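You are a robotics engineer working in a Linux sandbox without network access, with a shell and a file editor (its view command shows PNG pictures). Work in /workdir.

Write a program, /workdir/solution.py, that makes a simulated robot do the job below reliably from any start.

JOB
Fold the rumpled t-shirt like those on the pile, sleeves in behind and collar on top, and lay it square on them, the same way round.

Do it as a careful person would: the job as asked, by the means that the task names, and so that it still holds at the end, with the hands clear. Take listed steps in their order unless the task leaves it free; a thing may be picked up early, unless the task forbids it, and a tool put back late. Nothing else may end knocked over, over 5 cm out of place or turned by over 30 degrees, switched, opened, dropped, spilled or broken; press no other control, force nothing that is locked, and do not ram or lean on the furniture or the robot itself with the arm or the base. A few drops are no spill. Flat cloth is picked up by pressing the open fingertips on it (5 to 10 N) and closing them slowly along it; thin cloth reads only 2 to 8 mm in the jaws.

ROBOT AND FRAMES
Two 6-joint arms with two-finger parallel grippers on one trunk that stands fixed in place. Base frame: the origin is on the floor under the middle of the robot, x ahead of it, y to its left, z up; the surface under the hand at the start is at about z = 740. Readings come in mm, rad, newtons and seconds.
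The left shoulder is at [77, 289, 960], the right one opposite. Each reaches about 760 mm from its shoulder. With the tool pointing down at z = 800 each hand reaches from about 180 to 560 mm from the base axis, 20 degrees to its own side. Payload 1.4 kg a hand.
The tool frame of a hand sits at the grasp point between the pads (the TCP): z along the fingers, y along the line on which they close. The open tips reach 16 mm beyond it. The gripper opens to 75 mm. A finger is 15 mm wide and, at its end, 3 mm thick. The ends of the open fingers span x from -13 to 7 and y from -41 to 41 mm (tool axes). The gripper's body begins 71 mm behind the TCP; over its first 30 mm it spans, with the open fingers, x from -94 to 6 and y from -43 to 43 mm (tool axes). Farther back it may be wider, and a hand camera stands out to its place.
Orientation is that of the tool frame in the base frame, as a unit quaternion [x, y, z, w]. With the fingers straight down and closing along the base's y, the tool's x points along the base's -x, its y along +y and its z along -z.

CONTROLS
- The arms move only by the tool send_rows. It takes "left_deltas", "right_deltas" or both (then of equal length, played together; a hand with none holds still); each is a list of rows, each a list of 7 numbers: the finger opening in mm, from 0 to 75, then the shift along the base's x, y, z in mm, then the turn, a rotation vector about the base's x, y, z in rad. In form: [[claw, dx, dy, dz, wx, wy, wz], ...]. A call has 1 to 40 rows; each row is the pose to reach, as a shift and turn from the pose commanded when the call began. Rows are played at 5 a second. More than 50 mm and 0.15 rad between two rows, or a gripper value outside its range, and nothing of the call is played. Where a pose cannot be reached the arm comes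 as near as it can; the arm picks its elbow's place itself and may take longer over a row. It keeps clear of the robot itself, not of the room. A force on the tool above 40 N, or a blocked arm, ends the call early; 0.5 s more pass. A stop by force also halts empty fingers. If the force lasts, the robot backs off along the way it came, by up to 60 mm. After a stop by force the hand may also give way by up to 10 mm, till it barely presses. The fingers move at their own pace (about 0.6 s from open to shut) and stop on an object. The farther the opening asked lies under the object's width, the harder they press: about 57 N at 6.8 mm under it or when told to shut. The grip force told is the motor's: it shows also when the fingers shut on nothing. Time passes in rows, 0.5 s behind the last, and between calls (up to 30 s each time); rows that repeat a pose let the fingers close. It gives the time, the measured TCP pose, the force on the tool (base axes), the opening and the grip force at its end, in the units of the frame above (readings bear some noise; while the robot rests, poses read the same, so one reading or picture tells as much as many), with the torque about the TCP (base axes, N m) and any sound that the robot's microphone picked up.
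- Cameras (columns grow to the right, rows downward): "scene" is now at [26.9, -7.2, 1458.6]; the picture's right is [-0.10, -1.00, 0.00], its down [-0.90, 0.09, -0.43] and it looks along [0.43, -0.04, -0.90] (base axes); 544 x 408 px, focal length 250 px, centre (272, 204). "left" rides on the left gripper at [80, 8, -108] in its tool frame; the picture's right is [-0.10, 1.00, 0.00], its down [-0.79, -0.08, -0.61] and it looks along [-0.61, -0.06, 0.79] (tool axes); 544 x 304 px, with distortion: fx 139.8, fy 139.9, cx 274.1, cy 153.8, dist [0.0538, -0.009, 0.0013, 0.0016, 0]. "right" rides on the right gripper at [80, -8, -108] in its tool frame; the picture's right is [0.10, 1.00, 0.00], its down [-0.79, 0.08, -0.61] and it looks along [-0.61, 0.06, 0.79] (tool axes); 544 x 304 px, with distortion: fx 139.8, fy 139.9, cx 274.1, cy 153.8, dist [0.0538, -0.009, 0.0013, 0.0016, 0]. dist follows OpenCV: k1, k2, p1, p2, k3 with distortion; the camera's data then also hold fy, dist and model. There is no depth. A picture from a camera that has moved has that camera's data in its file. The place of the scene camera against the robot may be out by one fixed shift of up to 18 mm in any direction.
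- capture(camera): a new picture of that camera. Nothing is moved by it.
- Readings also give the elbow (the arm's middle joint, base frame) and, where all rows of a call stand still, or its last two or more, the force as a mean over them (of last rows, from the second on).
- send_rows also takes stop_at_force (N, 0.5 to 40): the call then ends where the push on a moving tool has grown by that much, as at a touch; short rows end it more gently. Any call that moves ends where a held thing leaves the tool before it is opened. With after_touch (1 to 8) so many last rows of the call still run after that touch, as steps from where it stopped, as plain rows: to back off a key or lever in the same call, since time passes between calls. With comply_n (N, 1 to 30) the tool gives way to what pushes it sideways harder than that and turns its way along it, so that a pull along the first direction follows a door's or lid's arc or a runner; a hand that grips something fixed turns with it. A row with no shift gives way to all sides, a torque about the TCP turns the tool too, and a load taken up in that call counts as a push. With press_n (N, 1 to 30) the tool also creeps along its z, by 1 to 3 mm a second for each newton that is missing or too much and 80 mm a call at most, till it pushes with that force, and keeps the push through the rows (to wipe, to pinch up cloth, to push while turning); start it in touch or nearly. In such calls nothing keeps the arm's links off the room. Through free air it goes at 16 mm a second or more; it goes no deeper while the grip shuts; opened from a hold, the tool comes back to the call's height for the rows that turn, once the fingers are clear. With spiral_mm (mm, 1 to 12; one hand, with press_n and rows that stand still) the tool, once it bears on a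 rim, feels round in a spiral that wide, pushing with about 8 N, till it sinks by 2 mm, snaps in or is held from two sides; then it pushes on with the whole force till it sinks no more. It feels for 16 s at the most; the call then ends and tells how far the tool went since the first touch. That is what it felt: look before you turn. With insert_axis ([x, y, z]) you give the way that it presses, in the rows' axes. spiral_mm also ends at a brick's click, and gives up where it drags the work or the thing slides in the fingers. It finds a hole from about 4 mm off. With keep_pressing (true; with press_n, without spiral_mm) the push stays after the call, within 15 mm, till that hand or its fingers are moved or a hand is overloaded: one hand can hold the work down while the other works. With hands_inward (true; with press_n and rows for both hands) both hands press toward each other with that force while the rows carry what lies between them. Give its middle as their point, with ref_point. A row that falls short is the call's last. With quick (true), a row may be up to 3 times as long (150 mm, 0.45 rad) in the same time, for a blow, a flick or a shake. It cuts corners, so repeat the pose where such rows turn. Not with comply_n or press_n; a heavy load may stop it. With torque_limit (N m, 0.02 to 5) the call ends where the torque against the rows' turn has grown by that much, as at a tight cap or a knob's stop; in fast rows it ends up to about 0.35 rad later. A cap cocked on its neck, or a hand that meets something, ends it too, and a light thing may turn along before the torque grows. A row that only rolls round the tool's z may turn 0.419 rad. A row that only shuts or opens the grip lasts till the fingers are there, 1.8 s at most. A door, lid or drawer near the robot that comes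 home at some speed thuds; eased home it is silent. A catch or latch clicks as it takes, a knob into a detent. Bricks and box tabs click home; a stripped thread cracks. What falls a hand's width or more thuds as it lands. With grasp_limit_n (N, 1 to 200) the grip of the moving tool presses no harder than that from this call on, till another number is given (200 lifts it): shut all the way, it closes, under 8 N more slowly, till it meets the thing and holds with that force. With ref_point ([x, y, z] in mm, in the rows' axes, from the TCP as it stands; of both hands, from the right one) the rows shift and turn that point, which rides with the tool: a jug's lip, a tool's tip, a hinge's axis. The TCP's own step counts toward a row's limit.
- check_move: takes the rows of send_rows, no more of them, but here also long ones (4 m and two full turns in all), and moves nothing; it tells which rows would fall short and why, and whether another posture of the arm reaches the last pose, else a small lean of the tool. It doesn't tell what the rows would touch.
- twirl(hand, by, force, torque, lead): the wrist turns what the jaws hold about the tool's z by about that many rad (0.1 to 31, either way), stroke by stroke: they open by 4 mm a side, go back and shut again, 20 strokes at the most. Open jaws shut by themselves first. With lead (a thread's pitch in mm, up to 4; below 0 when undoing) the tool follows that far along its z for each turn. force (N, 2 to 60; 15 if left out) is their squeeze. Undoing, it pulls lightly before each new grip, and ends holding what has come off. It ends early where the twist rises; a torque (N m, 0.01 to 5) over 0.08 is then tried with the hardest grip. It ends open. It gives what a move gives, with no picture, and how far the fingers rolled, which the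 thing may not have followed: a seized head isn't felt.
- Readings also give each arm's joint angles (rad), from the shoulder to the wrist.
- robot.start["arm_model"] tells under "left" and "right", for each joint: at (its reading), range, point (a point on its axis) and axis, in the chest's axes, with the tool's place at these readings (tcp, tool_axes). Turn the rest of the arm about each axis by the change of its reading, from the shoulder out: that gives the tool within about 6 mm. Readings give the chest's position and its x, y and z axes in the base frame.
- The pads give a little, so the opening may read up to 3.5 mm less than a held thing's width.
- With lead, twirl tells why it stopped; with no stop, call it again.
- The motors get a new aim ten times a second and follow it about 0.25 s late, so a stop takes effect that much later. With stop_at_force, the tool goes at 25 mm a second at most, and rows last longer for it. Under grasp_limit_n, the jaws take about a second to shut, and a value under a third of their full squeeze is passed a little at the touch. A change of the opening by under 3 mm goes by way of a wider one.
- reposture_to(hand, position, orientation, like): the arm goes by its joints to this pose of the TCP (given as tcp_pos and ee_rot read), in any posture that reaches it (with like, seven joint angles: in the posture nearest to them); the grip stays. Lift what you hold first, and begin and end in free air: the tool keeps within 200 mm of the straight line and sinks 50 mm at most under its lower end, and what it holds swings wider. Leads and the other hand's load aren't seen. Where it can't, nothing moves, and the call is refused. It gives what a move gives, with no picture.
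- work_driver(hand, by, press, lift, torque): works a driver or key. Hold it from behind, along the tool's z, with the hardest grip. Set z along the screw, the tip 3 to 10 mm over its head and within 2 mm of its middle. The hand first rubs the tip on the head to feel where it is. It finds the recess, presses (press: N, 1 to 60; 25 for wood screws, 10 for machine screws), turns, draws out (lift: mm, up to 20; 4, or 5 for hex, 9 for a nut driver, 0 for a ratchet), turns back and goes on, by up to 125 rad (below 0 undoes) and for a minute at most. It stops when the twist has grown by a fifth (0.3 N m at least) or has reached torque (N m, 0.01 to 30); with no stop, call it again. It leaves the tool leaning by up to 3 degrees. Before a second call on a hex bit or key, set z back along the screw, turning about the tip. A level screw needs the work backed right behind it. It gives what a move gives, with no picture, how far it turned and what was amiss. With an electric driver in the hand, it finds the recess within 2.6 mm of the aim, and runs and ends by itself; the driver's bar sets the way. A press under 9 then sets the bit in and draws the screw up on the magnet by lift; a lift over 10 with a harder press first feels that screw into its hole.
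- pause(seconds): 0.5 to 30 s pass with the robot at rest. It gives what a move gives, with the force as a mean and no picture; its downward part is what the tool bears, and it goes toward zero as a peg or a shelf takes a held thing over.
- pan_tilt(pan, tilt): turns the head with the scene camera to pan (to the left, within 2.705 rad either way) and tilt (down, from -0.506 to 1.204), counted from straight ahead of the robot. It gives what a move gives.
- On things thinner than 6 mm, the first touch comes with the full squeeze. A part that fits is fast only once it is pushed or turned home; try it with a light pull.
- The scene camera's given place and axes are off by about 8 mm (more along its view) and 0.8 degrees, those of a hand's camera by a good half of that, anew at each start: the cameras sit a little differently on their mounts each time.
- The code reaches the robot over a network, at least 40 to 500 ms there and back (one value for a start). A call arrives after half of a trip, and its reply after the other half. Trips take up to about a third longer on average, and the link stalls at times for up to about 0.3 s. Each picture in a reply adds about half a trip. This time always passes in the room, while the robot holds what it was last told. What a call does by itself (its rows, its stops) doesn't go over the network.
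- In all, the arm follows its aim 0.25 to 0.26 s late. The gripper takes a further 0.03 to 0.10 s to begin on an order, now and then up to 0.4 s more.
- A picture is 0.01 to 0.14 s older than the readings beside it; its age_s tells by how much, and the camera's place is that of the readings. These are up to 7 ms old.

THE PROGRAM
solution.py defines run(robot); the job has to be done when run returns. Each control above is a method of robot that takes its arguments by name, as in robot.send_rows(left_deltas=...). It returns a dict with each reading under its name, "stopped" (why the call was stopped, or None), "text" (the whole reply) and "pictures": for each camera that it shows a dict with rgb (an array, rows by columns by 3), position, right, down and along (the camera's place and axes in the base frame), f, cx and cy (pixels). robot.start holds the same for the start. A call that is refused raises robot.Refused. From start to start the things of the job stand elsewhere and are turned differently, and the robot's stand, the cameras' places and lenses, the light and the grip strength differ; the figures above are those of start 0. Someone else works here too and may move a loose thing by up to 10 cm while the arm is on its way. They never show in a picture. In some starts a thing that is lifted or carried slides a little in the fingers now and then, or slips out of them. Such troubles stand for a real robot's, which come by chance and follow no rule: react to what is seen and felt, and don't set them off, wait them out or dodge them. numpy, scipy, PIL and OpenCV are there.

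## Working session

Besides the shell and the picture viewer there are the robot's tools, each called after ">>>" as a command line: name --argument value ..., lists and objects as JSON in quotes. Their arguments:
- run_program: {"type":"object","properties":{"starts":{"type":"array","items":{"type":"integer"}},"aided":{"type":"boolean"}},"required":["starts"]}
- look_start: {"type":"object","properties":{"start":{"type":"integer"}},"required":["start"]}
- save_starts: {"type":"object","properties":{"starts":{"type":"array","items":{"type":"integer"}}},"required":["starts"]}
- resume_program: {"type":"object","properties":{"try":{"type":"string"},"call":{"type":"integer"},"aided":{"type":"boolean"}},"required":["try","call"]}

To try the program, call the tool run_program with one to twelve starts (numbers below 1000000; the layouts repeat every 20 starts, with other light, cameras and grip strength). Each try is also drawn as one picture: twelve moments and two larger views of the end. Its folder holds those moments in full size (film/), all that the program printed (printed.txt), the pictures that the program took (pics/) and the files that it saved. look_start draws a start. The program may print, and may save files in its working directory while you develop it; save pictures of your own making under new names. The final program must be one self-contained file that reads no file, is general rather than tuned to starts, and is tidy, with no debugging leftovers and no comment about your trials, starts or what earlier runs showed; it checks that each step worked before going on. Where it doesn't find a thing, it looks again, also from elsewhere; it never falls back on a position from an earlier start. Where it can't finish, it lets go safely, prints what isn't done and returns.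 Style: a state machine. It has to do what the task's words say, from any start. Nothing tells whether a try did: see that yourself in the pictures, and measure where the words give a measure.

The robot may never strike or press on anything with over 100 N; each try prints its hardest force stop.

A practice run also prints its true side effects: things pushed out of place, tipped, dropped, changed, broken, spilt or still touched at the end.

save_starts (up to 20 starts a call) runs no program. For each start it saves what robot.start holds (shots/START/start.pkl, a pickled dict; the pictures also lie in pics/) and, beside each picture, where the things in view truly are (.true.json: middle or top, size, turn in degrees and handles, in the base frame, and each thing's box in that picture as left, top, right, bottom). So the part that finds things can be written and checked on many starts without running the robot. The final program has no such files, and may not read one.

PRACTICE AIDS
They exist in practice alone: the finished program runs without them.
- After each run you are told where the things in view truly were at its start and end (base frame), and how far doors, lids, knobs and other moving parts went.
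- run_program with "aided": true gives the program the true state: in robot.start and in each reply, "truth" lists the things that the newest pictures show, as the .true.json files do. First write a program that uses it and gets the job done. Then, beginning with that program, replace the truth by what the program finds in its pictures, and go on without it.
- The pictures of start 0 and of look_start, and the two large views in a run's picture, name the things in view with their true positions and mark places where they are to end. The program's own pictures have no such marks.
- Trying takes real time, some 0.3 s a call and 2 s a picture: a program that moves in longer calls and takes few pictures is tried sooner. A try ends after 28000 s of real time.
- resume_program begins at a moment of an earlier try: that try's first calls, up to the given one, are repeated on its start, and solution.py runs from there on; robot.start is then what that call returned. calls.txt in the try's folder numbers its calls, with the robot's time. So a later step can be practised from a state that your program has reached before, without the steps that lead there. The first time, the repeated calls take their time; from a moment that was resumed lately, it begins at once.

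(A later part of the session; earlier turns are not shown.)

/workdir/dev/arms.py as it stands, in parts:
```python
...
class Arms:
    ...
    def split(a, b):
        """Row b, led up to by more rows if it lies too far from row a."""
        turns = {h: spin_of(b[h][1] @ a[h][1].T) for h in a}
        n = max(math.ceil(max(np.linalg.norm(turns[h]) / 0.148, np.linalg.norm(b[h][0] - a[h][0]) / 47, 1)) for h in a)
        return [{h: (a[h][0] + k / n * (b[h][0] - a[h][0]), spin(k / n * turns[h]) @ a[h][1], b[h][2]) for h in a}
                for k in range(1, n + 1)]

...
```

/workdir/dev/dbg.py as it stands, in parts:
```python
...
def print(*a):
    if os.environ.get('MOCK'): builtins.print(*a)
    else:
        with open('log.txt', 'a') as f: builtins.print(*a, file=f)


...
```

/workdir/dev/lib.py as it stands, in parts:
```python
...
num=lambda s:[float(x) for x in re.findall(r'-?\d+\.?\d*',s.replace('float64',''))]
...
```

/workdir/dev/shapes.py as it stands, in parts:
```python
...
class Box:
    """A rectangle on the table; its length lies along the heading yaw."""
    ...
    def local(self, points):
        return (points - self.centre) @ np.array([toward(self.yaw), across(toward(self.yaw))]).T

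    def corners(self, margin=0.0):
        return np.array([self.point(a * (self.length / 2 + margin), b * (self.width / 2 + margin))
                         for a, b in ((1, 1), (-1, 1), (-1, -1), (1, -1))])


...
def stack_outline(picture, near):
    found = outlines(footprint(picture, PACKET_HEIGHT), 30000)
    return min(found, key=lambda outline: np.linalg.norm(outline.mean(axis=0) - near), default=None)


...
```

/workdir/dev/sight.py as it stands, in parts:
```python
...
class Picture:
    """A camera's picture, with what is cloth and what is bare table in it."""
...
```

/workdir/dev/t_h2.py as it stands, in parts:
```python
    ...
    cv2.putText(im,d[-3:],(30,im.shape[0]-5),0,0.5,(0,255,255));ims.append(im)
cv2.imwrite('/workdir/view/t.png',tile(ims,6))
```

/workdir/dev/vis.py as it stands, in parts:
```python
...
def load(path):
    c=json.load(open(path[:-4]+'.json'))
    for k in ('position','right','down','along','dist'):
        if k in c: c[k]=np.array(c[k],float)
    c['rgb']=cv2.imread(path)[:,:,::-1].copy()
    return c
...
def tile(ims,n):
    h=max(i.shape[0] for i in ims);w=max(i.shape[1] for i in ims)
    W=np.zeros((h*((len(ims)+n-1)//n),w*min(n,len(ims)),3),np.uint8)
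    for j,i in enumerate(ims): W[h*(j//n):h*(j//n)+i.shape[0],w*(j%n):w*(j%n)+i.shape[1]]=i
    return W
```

```bash
cd /workdir; cat dev/arms.py dev/sight.py
```

```text
import math
import re
from dataclasses import dataclass, replace
from itertools import product

import cv2
import numpy as np
from scipy.ndimage import gaussian_filter1d, map_coordinates, maximum_filter1d
from scipy.optimize import least_squares
from scipy.spatial.transform import Rotation

HANDS = ("left", "right")
SIDE = {"left": 1.0, "right": -1.0}
TABLE_Z = 740.0

# ---------------------------------------------------------------- arms

SHOULDER_Z = 960.0
UPPER_ARM, FOREARM, FOREARM_BEND = 264.0, 252.24, 0.2402
ARM_LENGTH = 775.0
TIP = np.array([-3.0, 0.0, 16.0])  # middle of the fingertips in the tool frame
JOINT_RANGE = np.array([[-2.58, 3.02], [-1.535, 2.059], [0.40, 3.054],
                        [-1.535, 1.535], [0.035, 3.106], [-2.059, 2.059]])


def unit(v):
    v = np.asarray(v, float)
    return v / max(np.linalg.norm(v), 1e-9)


def heading(v):
    return math.atan2(v[1], v[0])


def toward(angle):
    return np.array([math.cos(angle), math.sin(angle)])


def wrap(angle):
    return (angle + math.pi) % (2 * math.pi) - math.pi


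def at(xy, height):
    """The point at this height over the table."""
    return np.array([xy[0], xy[1], TABLE_Z + height])


def spin(vector):
    return cv2.Rodrigues(np.asarray(vector, float))[0]


def spin_of(matrix):
    return Rotation.from_matrix(matrix).as_rotvec()


def arm_foot(hand):
    return np.array([60.0, 300.0 * SIDE[hand]])


def bearing(hand, point):
    return heading(np.asarray(point[:2]) - arm_foot(hand))


def tool_axes(yaw, tilt=0.0, lean=0.0):
    """Fingers down and turned by yaw, their tips then raised by tilt toward the heading lean."""
    c, s = math.cos(yaw), math.sin(yaw)
    upright = np.array([[-c, -s, 0], [-s, c, 0], [0, 0, -1.0]])
    return spin([tilt * math.sin(lean), -tilt * math.cos(lean), 0]) @ upright


def yaw_of(axes):
    tilt, lean = math.acos(np.clip(-axes[2, 2], -1, 1)), heading(axes[:, 2])
    return heading(-spin([-tilt * math.sin(lean), tilt * math.cos(lean), 0]) @ axes[:, 0])


def joint_angles(hand, tip, axes):
    """Inverse kinematics; out of reach, the elbow's angle runs on under its range."""
    x, z = axes[:, 0], axes[:, 2]
    wrist = tip - 182.3 * z - 41.0 * x - [*arm_foot(hand), SHOULDER_Z]
    swing = heading(wrist)
    out = np.array([math.cos(swing), math.sin(swing), 0])
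    pitch = math.atan2(-z[2], z @ out)
    r = wrist @ out - 20 - 74 * math.cos(pitch)
    h = wrist[2] + 74 * math.sin(pitch)
    beyond = max(0.0, math.hypot(r, h) - (UPPER_ARM + FOREARM - 0.01))
    d = max(math.hypot(r, h) - beyond, 20.0)
    shoulder = math.pi / 2 - math.atan2(h, r) - math.acos((UPPER_ARM**2 + d * d - FOREARM**2) / (2 * UPPER_ARM * d))
    elbow = FOREARM_BEND + math.acos((d * d - UPPER_ARM**2 - FOREARM**2) / (2 * UPPER_ARM * FOREARM))
    unrolled = -math.sin(pitch) * out - [0, 0, math.cos(pitch)]
    roll = math.atan2(-unrolled @ axes[:, 1], unrolled @ x)
    aside = math.asin(np.clip(z[1] * out[0] - z[0] * out[1], -1, 1))
    return np.array([-SIDE[hand] * swing, shoulder, elbow - beyond / 100, pitch - shoulder - elbow + math.pi / 2,
                     math.pi / 2 + SIDE[hand] * aside, -SIDE[hand] * roll])


def slack(hand, tip, axes):
    """How far the arm is from the ends of its joints, the roll aside; under 0 it cannot take the pose."""
    q = joint_angles(hand, tip, axes)
    room = np.minimum(q - JOINT_RANGE[:, 0], JOINT_RANGE[:, 1] - q)
    return min(room[0], room[1], room[2] / 3, room[3], room[4])


def least_tilt(hand, tip, axes_for, tilts, wanted=0.15):
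    """The first of the tilts that leaves the wanted slack, else the one that leaves most."""
    rooms = []
    for i, tilt in enumerate(tilts):
        rooms.append(slack(hand, tip, axes_for(tilt)))
        if rooms[-1] >= wanted:
            return tilt if i == 0 else float(np.interp(wanted, rooms[-2:], tilts[i - 1:i + 1]))
    return tilts[int(np.argmax(rooms))]


def within_roll(hand, tip, yaw):
    """The nearest yaw that the wrist can roll to."""
    return bearing(hand, tip) + float(np.clip(wrap(yaw - bearing(hand, tip)), -1.85, 1.85))


def easy_axes(hand, tip, yaw):
    """The tool as upright as the arm comfortably allows, leaning in the plane of the arm."""
    yaw = within_roll(hand, tip, yaw)
    radius = np.linalg.norm(tip[:2] - arm_foot(hand))
    lean = bearing(hand, tip)
    for _ in range(3):
        lean = bearing(hand, tip) + math.asin(41.0 * math.sin(yaw - lean) / max(radius, 60.0))
    least = min(np.interp(tip[2], [950, 1100, 1300, 1410, 1540], [0, 0.6, 1.5, 2.0, 2.3]), (radius - 100) / 110)
    tilts = -np.arange(0, 0.5, 0.08) if radius < 300 and tip[2] < 900 else np.arange(least, least + 1.6, 0.08)
    return tool_axes(yaw, least_tilt(hand, tip, lambda t: tool_axes(yaw, t, lean), tilts), lean)


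def leaning_axes(hand, tip, yaw, lean, least=0.0):
    """The tool leaning as nearly toward the heading lean as the arm allows."""
    for share in np.linspace(1, 0.2, 5):
        way = bearing(hand, tip) + share * wrap(lean - bearing(hand, tip))
        axes = tool_axes(yaw, least_tilt(hand, tip, lambda t: tool_axes(yaw, t, way), np.arange(least, 1.7, 0.08)), way)
        if slack(hand, tip, axes) > 0.1 and abs(joint_angles(hand, tip, axes)[5]) < 1.9:
            return axes
    return easy_axes(hand, tip, yaw)


def level_axes(hand, tip, yaw, least=0.0):
    """The tool as upright as the arm allows with both fingertips at one height."""
    yaw = within_roll(hand, tip, yaw)
    way = 1.0 if math.cos(yaw - bearing(hand, tip)) >= 0 else -1.0
    tilt = least_tilt(hand, tip, lambda t: tool_axes(yaw, t, yaw), way * np.arange(least, 0.81, 0.08))
    return tool_axes(yaw, tilt, yaw)


def within_reach(tips):
    """The hands' raised fingertips, drawn toward the robot together as far as the arms' length asks."""
    beyond = max(np.linalg.norm(tip - [*arm_foot(hand), SHOULDER_Z]) for hand, tip in tips.items()) - ARM_LENGTH
    if beyond <= 0 or next(iter(tips.values()))[0] <= 250:
        return tips
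    return within_reach({hand: tip - [beyond + 1, 0, 0] for hand, tip in tips.items()})


@dataclass
class Aim:
    """Where a hand is to go; what is None stays as it is."""
    tip: object = None
    yaw: float = None
    grip: float = None
    axes: object = None


class Arms:
    """Moves both hands by their fingertips and keeps track of what was commanded."""

    def __init__(self, robot, reading):
        self.robot, self.reading = robot, reading
        self.tcp, self.turn, self.grip = {}, {}, {}
        for hand in HANDS:
            self.adopt(hand)
            self.grip[hand] = 0.0 if self.opening(hand) < 12 else min(75.0, self.opening(hand))

    def felt(self, hand):
        return np.array(self.reading[hand + "_tcp_pos"]), Rotation.from_quat(self.reading[hand + "_ee_rot"]).as_matrix()

    def adopt(self, hand):
        self.tcp[hand], self.turn[hand] = self.felt(hand)

    def tip(self, hand):
        return self.tcp[hand] + self.turn[hand] @ TIP

    def felt_tip(self, hand):
        tcp, axes = self.felt(hand)
        return tcp + axes @ TIP

    def opening(self, hand):
        return self.reading[hand + "_opening"]

    def row(self, hands):
        return {h: (self.tip(h), self.turn[h], self.grip[h]) for h in hands}

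    @staticmethod
    def leg(hand, start, aim):
        """The way from a (tip, axes, grip) to an aim, as a function of the share gone."""
        tip0, axes0, grip0 = start
        grip1 = grip0 if aim.grip is None else aim.grip
        if aim.tip is None and aim.yaw is None and aim.axes is None:
            return lambda t: (tip0, axes0, grip0 + t * (grip1 - grip0))
        tip1 = tip0 if aim.tip is None else np.asarray(aim.tip, float)
        yaw0 = yaw_of(axes0)
        yaw1 = yaw_of(aim.axes) if aim.axes is not None else yaw0 if aim.yaw is None else aim.yaw
        yaw0, yaw1 = (bearing(hand, p) + wrap(y - bearing(hand, p)) for p, y in ((tip0, yaw0), (tip1, yaw1)))
        off0 = spin_of(axes0 @ easy_axes(hand, tip0, yaw0).T)
        off1 = np.zeros(3) if aim.axes is None else spin_of(aim.axes @ easy_axes(hand, tip1, yaw1).T)

        def pose(t):
            tip = tip0 + t * (tip1 - tip0)
            easy, off = easy_axes(hand, tip, yaw0 + t * (yaw1 - yaw0)), off0 + t * (off1 - off0)
            share = least_tilt(hand, tip, lambda k: spin(k * off) @ easy, np.linspace(1, 0, 6), wanted=0.03)
            return tip, spin(share * off) @ easy, grip0 + t * (grip1 - grip0)

        return pose

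    def plan(self, steps, speed):
        """Rows that lead through the steps, evenly paced and within the limits of a row."""
        hands = [h for h in HANDS if any(h in step for step in steps)]
        rows = [self.row(hands)]
        shares = np.linspace(0, 1, 13)
        for step in steps:
            legs = {h: self.leg(h, rows[-1][h], step.get(h, Aim())) for h in hands}
            cost = np.full(len(shares) - 1, step.get("rows", 1) / (len(shares) - 1))
            for hand, leg in legs.items():
                poses = [leg(t) for t in shares]
                joints = np.array([joint_angles(hand, *pose[:2]) for pose in poses])
                for i, (a, b) in enumerate(zip(poses, poses[1:])):
                    cost[i] = max(cost[i], np.linalg.norm(b[0] - a[0]) / (0.2 * step.get("speed", speed)),
                                  np.linalg.norm(spin_of(b[1] @ a[1].T)) / 0.135,
                                  np.abs(joints[i + 1] - joints[i]).max() / 0.3)
            total = np.concatenate([[0], np.cumsum(cost)])
            for t in np.interp(np.linspace(0, total[-1], math.ceil(total[-1] - 1e-6) + 1)[1:], total, shares):
                rows += self.split(rows[-1], {h: leg(t) for h, leg in legs.items()})
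        return rows[1:]

    @staticmethod
    def split(a, b):
        """Row b, led up to by more rows if it lies too far from row a."""
        turns = {h: spin_of(b[h][1] @ a[h][1].T) for h in a}
        n = max(math.ceil(max(np.linalg.norm(turns[h]) / 0.148, np.linalg.norm(b[h][0] - a[h][0]) / 47, 1)) for h in a)
        return [{h: (a[h][0] + k / n * (b[h][0] - a[h][0]), spin(k / n * turns[h]) @ a[h][1], b[h][2]) for h in a}
                for k in range(1, n + 1)]

    def send(self, rows, **options):
        """Gives how many rows were played; none count if the call was stopped or a hand stayed far from its aim."""
        deltas = {h + "_deltas": [[float(v) for v in (grip, *(tip - axes @ TIP - self.tcp[h]),
                                                      *spin_of(axes @ self.turn[h].T))]
                                  for tip, axes, grip in (row[h] for row in rows)] for h in rows[0]}
        self.reading = self.robot.send_rows(**deltas, **options)
        short = dict(re.findall(r"(left|right) hand out of reach.*?row (\d+)", self.reading["text"]))
        played = min([len(rows), *map(int, short.values())])  # a row that falls short is the call's last
        for hand, (tip, axes, grip) in rows[played - 1].items():
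            self.tcp[hand], self.turn[hand] = tip - axes @ TIP, axes
            if self.reading["stopped"] or np.linalg.norm(self.felt_tip(hand) - tip) > (12 if hand in short else 90):
                self.adopt(hand)
            if not self.reading["stopped"]:
                self.grip[hand] = grip
        arrived = all(np.linalg.norm(self.tip(h) - tip) < 50 for h, (tip, _, _) in rows[played - 1].items())
        return played if arrived and not self.reading["stopped"] else 0

    def nearest(self, rows):
        gaps = [sum(np.linalg.norm(tip - self.felt_tip(h)) + abs(grip - self.opening(h)) for h, (tip, _, grip) in row.items())
                for row in rows]
        return int(np.argmin(gaps))

    def move(self, *steps, speed=220.0, **options):
        """Goes through the steps, each a dict of an Aim per hand and maybe its own "speed" or least "rows".

        Tells whether the hands got there. A plain move that the controller breaks off is taken up again.
        """
        rows, refusals = self.plan(steps, speed), 0
        while rows:
            rows[:1] = self.split(self.row(rows[0]), rows[0])
            try:
                played = self.send(rows[:40], **options)
                if not played:
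                    return False
            except self.robot.Refused as refusal:
                print('  NOTE refused', refusal, options)  # DEV
                self.reading = {**self.robot.pause(seconds=0.5), "stopped": str(refusal)}
                for hand in rows[0]:
                    self.adopt(hand)
                played, refusals = self.nearest(rows[:40]), refusals + 1
                if options or refusals > 2:
                    return False
            rows = rows[played:]
        return True


# ---------------------------------------------------------------- sight

CELL = 2.0  # mm per cell of a plan view
PLAN_LOW, PLAN_HIGH = np.array([100.0, -900.0]), np.array([1000.0, 900.0])
PLAN = np.stack(np.meshgrid(*(np.arange(a, b, CELL) for a, b in zip(PLAN_LOW, PLAN_HIGH)), indexing="ij"), -1)

# The open fingers as the left hand's camera sees them against the tool's y-z plane
FINGER_OUTLINES = np.array([[[-64, -40], [-54, -18], [-48, 0], [-45.5, 24], [-42.5, 24], [-35, 0], [-27, -40]],
                            [[30, -40], [34, 0], [40, 25], [44.5, 25], [48, 0], [52, -20], [62, -40]]])


def across(v):
    """The vector turned a quarter to the left."""
    v = np.asarray(v, float)
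    return np.stack([-v[..., 1], v[..., 0]], -1)


def disc(radius):
    return cv2.getStructuringElement(cv2.MORPH_ELLIPSE, (2 * round(radius) + 1,) * 2)


def sample(plan, points):
    cells = (np.asarray(points, float) - PLAN_LOW) / CELL
    return map_coordinates(plan, cells.reshape(-1, 2).T, float, order=1, mode="nearest").reshape(cells.shape[:-1])


def depth_in(mask):
    """For each cell how far it lies inside the mask, in mm; outside it is negative."""
    inside, outside = (cv2.distanceTransform(np.uint8(m), cv2.DIST_L2, cv2.DIST_MASK_PRECISE) for m in (mask, ~mask))
    return cv2.GaussianBlur(CELL * np.where(mask, inside - 0.5, 0.5 - outside), (0, 0), 1.0)


def filled(polygon):
    cells = np.int32(np.round(16 * (np.asarray(polygon) - PLAN_LOW)[:, ::-1] / CELL))
    return cv2.fillPoly(np.zeros(PLAN.shape[:2], np.uint8), [cells], 1, shift=4) > 0


def outlines(mask, least_area):
    """The outlines in a plan view, anticlockwise from above, the largest first."""
    found = cv2.findContours(np.uint8(mask), cv2.RETR_EXTERNAL, cv2.CHAIN_APPROX_NONE)[0]
    found = sorted((c for c in found if cv2.contourArea(c) * CELL**2 > least_area), key=cv2.contourArea, reverse=True)
    return [PLAN_LOW + CELL * c[:, 0, ::-1] for c in found]


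class Picture:
    """A camera's picture, with what is cloth and what is bare table in it."""

    def __init__(self, data):
        self.rgb = np.asarray(data["rgb"])
        self.place = np.array(data["position"], float)
        self.axes = np.array([data["right"], data["down"], data["along"]], float).T
        self.lens = np.array([[data["f"], 0, data["cx"] - 0.5], [0, data.get("fy", data["f"]), data["cy"] - 0.5], [0, 0, 1]])
        self.distortion = np.array(data.get("dist", np.zeros(5)), float)
        colour = cv2.GaussianBlur(np.float32(self.rgb), (0, 0), 0.7) + 8
        tint = np.log(colour[..., 2] / colour[..., 0])
        lit = tint[colour.max(axis=2) >= min(60, np.median(colour))]
        wood, bluest = np.percentile(lit, [10, 99.3])
        self.tint = tint - max(np.median(lit[lit > bluest - 0.2]), wood + 0.7)  # 0 on cloth, about -0.85 on wood
        self.light = colour.mean(axis=2)
        sure = cv2.morphologyEx(np.uint8((self.tint > -0.22) & (self.light < 220)), cv2.MORPH_OPEN, np.ones((2, 2)))
        self.cloth = np.where(cv2.dilate(sure, disc(3)), self.tint + 0.5, -0.4).astype(np.float32)

    def rays(self, pixels):
        flat = cv2.undistortPoints(np.float64(pixels).reshape(-1, 1, 2), self.lens, self.distortion)[:, 0]
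        return np.column_stack([flat, np.ones(len(flat))]) @ self.axes.T

    def pixels(self, points):
        seen = np.float64((points - self.place) @ self.axes).reshape(-1, 3)
        found = cv2.projectPoints(seen, np.zeros(3), np.zeros(3), self.lens, self.distortion)[0]
        return found.reshape(*np.shape(points)[:-1], 2)

    def plan(self, image, height, beyond=0):
        """An image of the scene camera as seen from straight above, true for things at this height."""
        seen = (np.dstack([PLAN, np.full(PLAN.shape[:2], TABLE_Z + height)]) - self.place) @ self.axes @ self.lens.T
        pixels = np.float32(seen[..., :2] / np.maximum(seen[..., 2:], 1.0))
        return cv2.remap(image, pixels, None, cv2.INTER_LINEAR, borderValue=beyond)

    def cloth_at(self, height):
        return self.plan(self.cloth, height, -1) > 0

    def cloth_edges(self):
        """The pixels where cloth ends on bare table, and for each a pixel just outside."""
        found = cv2.findContours(np.uint8(self.cloth > 0), cv2.RETR_EXTERNAL, cv2.CHAIN_APPROX_NONE)[0]
        edges, outside = [np.zeros((0, 2))], [np.zeros((0, 2))]
        for line in (np.float64(c[:, 0]) for c in found if len(c) > 60):
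            along = np.roll(line, -3, 0) - np.roll(line, 3, 0)
            out = across(along) / np.maximum(np.linalg.norm(along, axis=1, keepdims=True), 1)
            tint, light = (map_coordinates(m, (line + 5 * out).T[::-1], order=1) for m in (self.tint, self.light))
            bare = (tint < -0.68) & (light > 65)
            edges.append((line + 0.5 * out)[bare])
            outside.append((line + 2 * out)[bare])
        return np.vstack(edges), np.vstack(outside)


def hit(origin, rays, height):
    """Where rays come down to a height over the table."""
    return origin[:2] + rays[:, :2] * ((origin[2] - TABLE_Z - height) / np.maximum(-rays[:, 2:], 1e-3))


def mount_error(picture, hand, tcp, axes):
    """How far a hand's camera sits from its given place, in tool axes, told from the outline of the open fingers."""
    edge, outward = [], []
    for corners in FINGER_OUTLINES:
        for a, b in zip(corners, corners[1:]):
            edge += [a + t * (b - a) for t in np.linspace(0.1, 0.9, 4)]
            outward += [unit(across(b - a))] * 4
    edge, outward = (np.insert(np.array(p) * [SIDE[hand], 1], 0, 0, axis=1) @ axes.T for p in (edge, outward))
    bright = np.log(cv2.GaussianBlur(np.float32(picture.rgb), (0, 0), 0.7).max(axis=2) + 8)

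    def contrast(shifts):
        points = tcp + edge - (shifts @ axes.T)[:, None]
        outer, inner = (map_coordinates(bright, picture.pixels(points + way * outward).T[::-1], order=1) for way in (1, -1))
        return np.tanh(3 * (outer - inner)).mean(axis=0)

    best = np.zeros(3)
    for steps in (np.arange(-12, 13, 2.0), np.arange(-2, 2.1, 0.5)):
        shifts = best + np.array(list(product(steps, repeat=3)))
        best = shifts[np.argmax(contrast(shifts))]
    return best if contrast(best[None])[0] > 0.3 else np.zeros(3)


def hand_offset(picture, tip, depth, guess, heights=(4.0, 4.0)):
    """Matches the cloth's edges in a hand's picture with a plan view; heights are of the near and the far edges.

    Gives how far the fingertips lie, in that view, from where they are read, the inverse covariance of that,
    and the share of the edges that match.
    """
    nothing = guess, np.zeros((2, 2)), 0.0
    edges, outside = (p[::3] for p in picture.cloth_edges())
    if len(edges) < 12:
        return nothing
    rays = picture.rays(edges)
    out = hit(picture.place, picture.rays(outside), 0) - hit(picture.place, rays, 0)
    slope = np.sum(out * rays[:, :2], axis=1) / np.maximum(np.linalg.norm(out, axis=1), 1e-6) / -rays[:, 2]
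    height = np.where(slope < 0, *heights)[:, None]
    points = hit(picture.place, rays, height)
    away = np.linalg.norm(points - tip[:2], axis=1)
    near = (away < 230) & (sample(depth, points + guess) > -55)
    if near.sum() < 12:
        return nothing
    rays, height, doubt = rays[near], height[near], (2.5 + away / 50 + np.maximum(10 * slope, -3 * slope))[near]

    def misses(p):
        turn = spin(p[3:])
        return sample(depth, hit(tip + p[:3] + turn @ (picture.place - tip), rays @ turn.T, height)) / doubt

    def costs(p):
        miss = misses(p)
        return np.concatenate([0.6 * miss / (1 + (miss / 2) ** 2) ** 0.25, (p - first) / [14, 14, 3, 0.04, 0.04, 0.04]])

    first = np.concatenate([guess, np.zeros(4)])
    fit = least_squares(costs, first, x_scale=[5, 5, 5, 0.03, 0.03, 0.03], max_nfev=25)
    sureness = np.linalg.inv(np.linalg.inv(fit.jac.T @ fit.jac)[:2, :2]) - np.eye(2) / 14.5**2
    return fit.x[:2], sureness, float(np.mean(np.abs(misses(fit.x)) < 1.5))
```

```bash
cd /workdir; cat dev/t_skew.py; for r in 033 036 037 041; do python3 dev/t_skew.py $r; done; python3 dev/stage.py 041 PACKET; cat dev/stage.py; cat dev/lib.py
```

```text
import sys,re,glob,numpy as np
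num=lambda s:[float(x) for x in re.findall(r'-?\d+\.?\d*',s.replace('float64',''))]
f=lambda v:','.join('%4d'%round(x) for x in v)
X=[]
for run in sys.argv[1:]:
  for d in sorted(glob.glob(f'/workdir/runs/{run}_*'),key=lambda p:int(p.split('start')[-1])):
    H=fin=None;cl={};off={}
    for l in open(d+'/log.txt'):
        if l.startswith('  PILE'): P=num(l)
        if l.startswith('  truth'): T=num(l)
        if l.startswith('  reg'): off[l[6]]=np.array(num(l)[:4])
        if l.startswith('halved'): H=num(l);TH=T
        if l.startswith('closed'): cl[l[7]]=num(l)[:2]+off[l[7]][2:]
        if l.startswith('FINAL'):
            a=np.radians(P[3]);R=np.array([[np.cos(a),np.sin(a)],[-np.sin(a),np.cos(a)]]);L=lambda p:R@(np.array(p)-P[:2])
            C=[L(T[16+3*i:18+3*i]) for i in range(4)];c=lambda a,b:max(C,key=lambda p:a*p[0]+b*p[1])
            fin=L(T[12:14]),c(-1,1),c(-1,-1),c(1,1),c(1,-1),T[15],num(l)[6]
    if not H or fin is None or abs(fin[0][0]-160)>80: continue
    a=H[2];R=np.array([[np.cos(a),np.sin(a)],[-np.sin(a),np.cos(a)]]);loc=lambda p:R@(np.array(p[:2])-H[:2]);o=(off['l'][:2]+off['r'][:2])/2
    l,r=loc(cl['l']),loc(cl['r'])
    print(d[-11:].replace('_start',' '),'pf',int(H[4]),'col',f(H[5:7]),'sl %5.2f st %4.1f'%tuple(H[7:9]),'neck',f(loc(TH[12:14]+o)),'pinch',f(l),f(r),'skew %3d'%(r[1]-l[1]),'| neck',f(fin[0]),'ff',f(fin[1]),'nf',f(fin[2]),'fs',f(fin[3]),'ns',f(fin[4]),'top %d cr %d'%fin[5:])
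    X.append([H[4],*H[5:9],*l,*r,*np.ravel(fin[:5]),*fin[5:]])
np.save('/tmp/X.npy',X)
33 100 pf 161 col  384, -12 sl -0.01 st  7.3 neck  370,  -5 pinch   33,-133  263,-140 skew  -7 | neck  148,  29 ff -209, 128 nf -172,-136 fs  141, 139 ns  168, -49 top 814 cr 4
33 101 pf 129 col  344, -64 sl -0.01 st 11.0 neck  312,  24 pinch   38,-128  271,-138 skew  -9 | neck  158,  54 ff -198, 119 nf -121,-136 fs  153, 131 ns  179, -93 top 822 cr 8
33 102 pf 145 col  360,  48 sl -0.29 st  9.3 neck  346,  26 pinch   29,-135  256,-127 skew   8 | neck  146,   7 ff -180, 125 nf -192,-116 fs  131, 136 ns  123,-140 top 824 cr 8
33 103 pf 152 col  374,  14 sl -0.04 st  5.7 neck  355,  17 pinch   31,-125  263,-124 skew   0 | neck  150,   9 ff -185, 129 nf -185,-131 fs  139, 144 ns  140,-120 top 821 cr 4
33 104 pf 146 col  354,  24 sl -0.21 st  6.5 neck  336,  25 pinch   12,-111  267,-123 skew -11 | neck  154,  14 ff -197, 131 nf -190,-124 fs  137, 136 ns  131,-151 top 823 cr 6
33 105 pf 159 col  378,  -2 sl -0.09 st  5.0 neck  360,  -6 pinch   29,-114  263,-137 skew -23 | neck  162,   5 ff -190, 123 nf -171,-132 fs  149, 117 ns  148,-143 top 828 cr 4
33 106 pf 136 col  354,  48 sl -0.17 st  3.5 neck  332,  29 pinch   30,-131  257,-130 skew   0 | neck  166, -47 ff -138, 134 nf -178,-128 fs  179, 119 ns  144,-166 top 817 cr 16
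33 107 pf 131 col  337,  42 sl -0.25 st  4.5 neck  321,  20 pinch   34,-121  269,-121 skew   0 | neck  150,  19 ff -208, 139 nf -154,-139 fs  122, 139 ns  149,-131 top 812 cr 7
33 108 pf 136 col  357,   6 sl -0.03 st  4.6 neck  329,   4 pinch   31,-120  269,-139 skew -19 | neck  149, -12 ff -170, 142 nf -178,-131 fs  127, 145 ns  140,-147 top 824 cr 8
33 110 pf 134 col  343,  30 sl -0.20 st  6.6 neck  326,  19 pinch   33,-124  248,-125 skew  -1 | neck  159, -12 ff -164, 129 nf -164,-146 fs  127, 143 ns  153,-136 top 833 cr 7
33 111 pf 140 col  354,  28 sl -0.23 st  6.0 neck  339,  23 pinch   30,-117  269,-125 skew  -8 | neck  162,   8 ff -188, 136 nf -177,-135 fs  140, 160 ns  143,-139 top 814 cr 3
36 113 pf 179 col  404, -34 sl  0.08 st  5.9 neck  382, -42 pinch   30,-120  246,-151 skew -30 | neck  107,  -6 ff -213, 127 nf -192,-145 fs  105, 140 ns   89,-123 top 833 cr 10
36 114 pf 160 col  380,  -8 sl -0.07 st  9.5 neck  366,   2 pinch   33,-126  260,-136 skew -10 | neck  161,  12 ff -169, 127 nf -186,-131 fs  176,  89 ns  140,-128 top 842 cr 5
36 115 pf 173 col  396, -24 sl  0.06 st  7.6 neck  387, -15 pinch   34,-124  244,-137 skew -13 | neck  148,  -8 ff -217, 117 nf -189,-147 fs  138, 150 ns  161, -87 top 825 cr 9
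36 116 pf 166 col  388, -30 sl  0.00 st 10.3 neck  372, -35 pinch   30,-125  252,-142 skew -16 | neck  152, -19 ff -190, 135 nf -187,-131 fs  144, 132 ns  161,-100 top 819 cr 8
36 119 pf 162 col  387,  -6 sl -0.02 st  5.5 neck  370,  -8 pinch   34,-121  240,-135 skew -14 | neck  150,  -4 ff -194, 151 nf -188,-128 fs  172,  75 ns  129,-132 top 823 cr 4
36 122 pf 160 col  387, -18 sl  0.01 st  6.2 neck  362, -27 pinch   33,-120  260,-144 skew -23 | neck  160, -10 ff -178, 121 nf -193,-115 fs  160, 134 ns  174, -91 top 824 cr 4
36 123 pf 157 col  382, -28 sl  0.08 st  4.9 neck  362, -30 pinch   30,-120  266,-144 skew -24 | neck  167, -36 ff -167, 131 nf -173,-126 fs  170, 150 ns  172,-116 top 819 cr 4
37 124 pf 165 col  390, -18 sl  0.08 st  5.1 neck  368, -18 pinch   31,-121  248,-143 skew -21 | neck  146,  -1 ff -212, 127 nf -194,-134 fs  132, 139 ns  133,-107 top 829 cr 8
37 125 pf 159 col  373, -16 sl -0.15 st 13.0 neck  363,   2 pinch   31,-127  263,-148 skew -20 | neck  159,  43 ff -211, 112 nf -158,-142 fs  149, 143 ns  135,-126 top 825 cr 5
37 126 pf 144 col  369,  18 sl -0.08 st  5.1 neck  349,  16 pinch    2, -99  266,-120 skew -21 | neck  173, -26 ff -151, 144 nf -180,-124 fs  155, 134 ns  168,-126 top 812 cr 6
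37 127 pf 138 col  350,  10 sl -0.16 st  7.0 neck  315,  -1 pinch   34,-119  267,-126 skew  -7 | neck  165, -13 ff -172, 134 nf -164,-136 fs  146, 145 ns  151,-145 top 820 cr 11
37 128 pf 145 col  370,   4 sl -0.00 st 13.7 neck  353,  22 pinch   28,-132  268,-137 skew  -4 | neck  173,  18 ff -170, 120 nf -166,-134 fs  145, 118 ns  147,-138 top 833 cr 5
37 129 pf 154 col  354,  28 sl -0.21 st  6.3 neck  331,  20 pinch   27,-114  268,-129 skew -14 | neck  157,  -7 ff -156, 110 nf -186,-115 fs  138, 144 ns  123,-155 top 842 cr 7
37 130 pf 149 col  365,   2 sl -0.13 st  7.4 neck  356,   2 pinch   34,-117  254,-136 skew -19 | neck  163,   7 ff -174, 111 nf -139,-162 fs  121, 143 ns  169,-126 top 841 cr 13
37 131 pf 147 col  375, -16 sl  0.00 st  7.5 neck  359, -13 pinch   31,-124  268,-146 skew -21 | neck  159,  -5 ff -161, 127 nf -178,-132 fs  131, 134 ns  136,-137 top 839 cr 8
37 132 pf 148 col  372,  -4 sl -0.08 st  6.1 neck  356,  -7 pinch   31,-124  261,-146 skew -21 | neck  174,  -8 ff -168, 135 nf -168,-126 fs  143, 129 ns  157,-143 top 824 cr 6
37 133 pf 160 col  388, -10 sl  0.01 st  4.7 neck  371, -11 pinch   33,-125  259,-146 skew -20 | neck  158, -16 ff -203, 132 nf -188,-140 fs  139, 142 ns  139,-151 top 816 cr 10
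37 134 pf 152 col  363,   2 sl -0.13 st  5.3 neck  345,  -8 pinch   28,-124  269,-136 skew -12 | neck  164, -19 ff -177, 134 nf -174,-135 fs  160, 113 ns  138,-151 top 833 cr 12
37 135 pf 152 col  378,   2 sl -0.08 st  6.9 neck  364,   0 pinch   31,-123  250,-154 skew -31 | neck  162,   0 ff -187, 114 nf -174,-144 fs  141, 134 ns  154,-138 top 832 cr 10
41 136 pf 151 col  368,   4 sl  0.00 st  0.0 neck  351,   4 pinch   29,-119  267,-131 skew -11 | neck  155,  -4 ff -191, 132 nf -191,-124 fs  154, 119 ns  128,-137 top 815 cr 6
41 137 pf 146 col  364, -17 sl  0.00 st  0.0 neck  342, -13 pinch   29,-139  269,-156 skew -17 | neck  158, -14 ff -182, 133 nf -187,-133 fs  148, 131 ns  134,-146 top 812 cr 4
41 138 pf 146 col  362,  14 sl  0.00 st  0.0 neck  337,  18 pinch   28,-127  272,-141 skew -13 | neck  164,  11 ff -175, 127 nf -184,-132 fs  159, 130 ns  141,-135 top 818 cr 6
41 139 pf 149 col  365,  -6 sl  0.00 st  0.0 neck  355,  -1 pinch   29,-132  255,-164 skew -32 | neck  165,  -9 ff -176, 146 nf -178,-137 fs  151, 138 ns  145,-144 top 818 cr 6
41 140 pf 161 col  377, -17 sl  0.00 st  0.0 neck  369,  -9 pinch   31,-129  257,-149 skew -19 | neck  158,  30 ff -201, 135 nf -167,-137 fs  155, 140 ns  138, -97 top 815 cr 9
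41 141 pf 155 col  374,  -2 sl  0.00 st  0.0 neck  346,  -4 pinch   30,-126  273,-153 skew -27 | neck  156,   2 ff -191, 133 nf -185,-132 fs  144, 140 ns  129,-124 top 811 cr 4
41 142 pf 144 col  371, -12 sl  0.00 st  0.0 neck  345, -14 pinch   29,-121  268,-141 skew -20 | neck  156,  -9 ff -182, 136 nf -188,-125 fs  139, 139 ns  133,-141 top 812 cr 4
41 143 pf 151 col  373,  27 sl  0.00 st  0.0 neck  367,  23 pinch   28,-123  270,-130 skew  -7 | neck  170,   5 ff -180, 129 nf -179,-133 fs  161, 125 ns  128,-142 top 816 cr 3
41 144 pf 147 col  353, -31 sl  0.00 st  0.0 neck  343, -35 pinch   31,-130  267,-155 skew -25 | neck  158,  -8 ff -174, 131 nf -176,-126 fs  153, 149 ns  146,-120 top 826 cr 7
41 145 pf 150 col  380,  11 sl  0.00 st  0.0 neck  367,   1 pinch   31,-123  280,-125 skew  -1 | neck  174,   8 ff -190, 133 nf -184,-119 fs  153, 142 ns  147,-124 top 815 cr 19
41 146 pf 145 col  364,  28 sl  0.00 st  0.0 neck  347,  28 pinch   29,-116  275,-138 skew -22 | neck  165,  20 ff -184, 116 nf -176,-131 fs  171,  97 ns  152,-129 top 821 cr 4
41 147 pf 163 col  385,   4 sl  0.00 st  0.0 neck  357,   5 pinch   26,-119  255,-133 skew -14 | neck  155,  21 ff -220, 110 nf -196,-137 fs  126, 130 ns  135,-107 top 820 cr 7
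# stage.py RUN what [-k starts]: plan views of the picture taken at a stage (by the PIC lines of the log)
import sys;sys.path.insert(0,'/workdir/dev')
from vis import *
import re
run,what=sys.argv[1:3];ks=sys.argv[3].split(',') if len(sys.argv)>3 else None;ims=[]
for d in sorted(glob.glob(f'/workdir/runs/{run}_*'),key=lambda p:int(p.split('start')[-1])):
    if ks and d.split('start')[-1] not in ks: continue
    ps=sorted(glob.glob(d+'/pics/*_scene.png'));i=0;hits=[]
    for l in open(d+'/log.txt'):
        if l.startswith('  truth') or l.startswith('  pic'): i+=1
        if l.startswith(what): hits.append(i)
    r,z,s={'waist':((150,950,-350,450),742,0.44),'halved':((150,850,-200,500),745,0.5)}.get(what,((240,780,-610,-70),800,0.65))
    for i in hits if len(sys.argv)>4 else hits[-1:]:
        im=ortho(load(ps[i]),z=z,xr=r[:2],yr=r[2:],s=s);cv2.putText(im,os.path.basename(d)+' '+os.path.basename(ps[i])[:3],(30,im.shape[0]-5),0,0.5,(0,255,255));ims.append(im)
cv2.imwrite(f'/workdir/view/{what}.png',tile(ims,4))
import sys,os;sys.path.insert(0,'/workdir/dev');os.environ['MOCK']='1'
from vis import *
import re
exec(''.join(open(f'/workdir/dev/{n}.py').read() for n in 'arms sight shapes dbg'.split()))
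num=lambda s:[float(x) for x in re.findall(r'-?\d+\.?\d*',s.replace('float64',''))]
def stages(run,what):
    for d in sorted(glob.glob(f'/workdir/runs/{run}_*'),key=lambda p:int(p.split('start')[-1])):
        ps=sorted(glob.glob(d+'/pics/*_scene.png'));i=0;T=E=None
        for l in open(d+'/log.txt'):
            if l.startswith(('  truth','  pic')): i+=1;T=num(l)
            if l.startswith('LOOK'): E=num(l)[:3]
            if l.startswith(what): yield os.path.basename(d),ps[min(i,len(ps)-1)],T,Box(np.array(E[:2]),E[2],372,286)
```

View /workdir/view/PACKET.png

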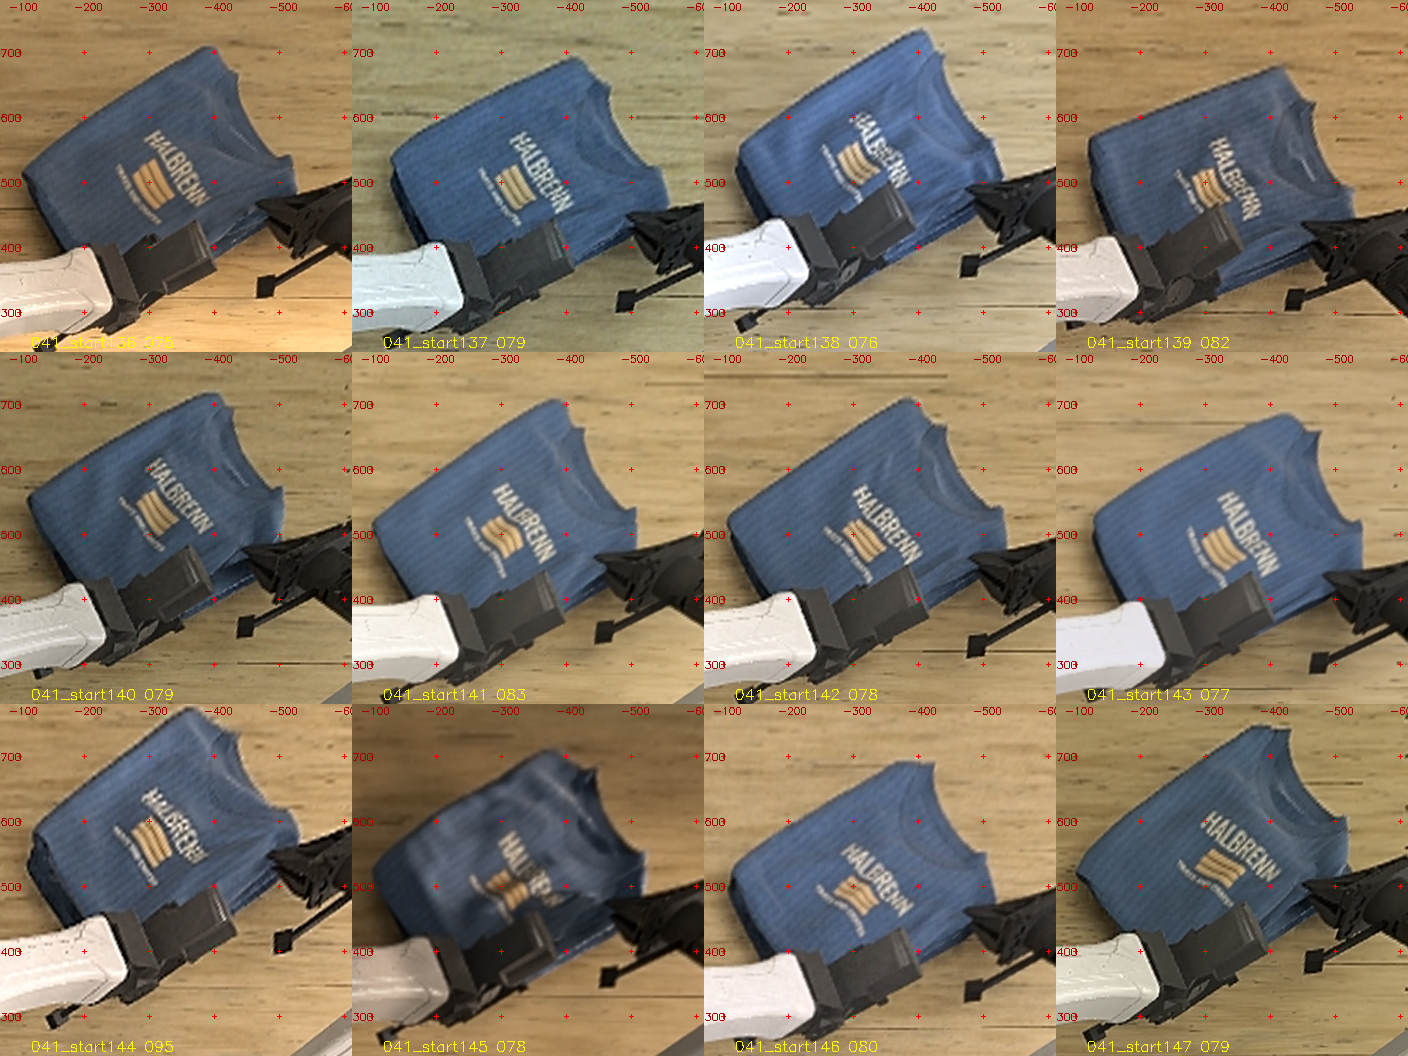

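```bash
cd /workdir; cat > dev/t_c3.py <<'E'
from lib import *
import matplotlib; 
def profile(edge):
    ys=np.arange(-130,131,2.0)
    return ys,np.array([edge[np.abs(edge[:,1]-y)<2.1,0].max(initial=0) for y in ys])
def collar(edge):
    ys,f=profile(edge)
    tip=gaussian_filter1d(f,1.0,mode='nearest')-gaussian_filter1d(f,10,mode='nearest')
    return ys,f,tip
out=[];ims=[]
for run in sys.argv[1:]:
  for d in sorted(glob.glob(f'/workdir/runs/{run}_*'),key=lambda p:int(p.split('start')[-1])):
    ps=sorted(glob.glob(d+'/pics/*_scene.png'));i=0
    for l in open(d+'/log.txt'):
        if l.startswith(('  truth','  pic')): i+=1;T=num(l)
        if l.startswith('LOOK'): E=num(l)[:3]
        if l.startswith('  PILE'): P=num(l)
        if l.startswith('PACKET'):
            pile=Box(np.array(E[:2]),E[2],372,286);tp=Box(np.array(P[:2]),np.radians(P[3]),0,0)
            pic=Picture(load(ps[i]));o=stack_outline(pic,pile.centre)
            if o is None: continue
            C=tp.local(np.reshape(T[16:28],(4,3))[:,:2]);c=lambda a,b:max(C,key=lambda p:a*p[0]+b*p[1])
            out.append(dict(name=os.path.basename(d),edge=pile.local(o),neck=tp.local(np.array(T[12:14])),ff=c(-1,1),nf=c(-1,-1),fs=c(1,1),ns=c(1,-1),n=num(l),pic=ps[i]))
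import pickle;pickle.dump(out,open('/tmp/c3.pkl','wb'));print(len(out))
E
sed -i 's/import matplotlib; //' dev/t_c3.py; cd dev; python3 t_c3.py 036 037 041
cat > t_c4.py <<'E'
from lib import *
import pickle
D=pickle.load(open('/tmp/c3.pkl','rb'));ims=[]
for d in D[-48:]:
    im=np.full((240,240,3),255,np.uint8);px=lambda p:np.int32(np.round(np.stack([120-0.6*np.asarray(p)[...,1],130-0.6*np.asarray(p)[...,0]],-1)))
    cv2.polylines(im,[px(Box(np.zeros(2),0,372,286).corners())],True,(200,200,200))
    cv2.polylines(im,[px(d['edge'])],True,(0,0,0))
    cv2.circle(im,tuple(map(int,px(d['neck']))),3,(0,0,255),-1)
    for k in('ff','nf','fs','ns'): cv2.circle(im,tuple(map(int,px(d[k]))),2,(255,0,0),-1)
    cv2.putText(im,d['name'][-3:],(100,130),0,0.5,(0,120,0));ims.append(im)
cv2.imwrite('/workdir/view/t.png',tile(ims,8))
E
python3 t_c4.py
```

```text
64
```

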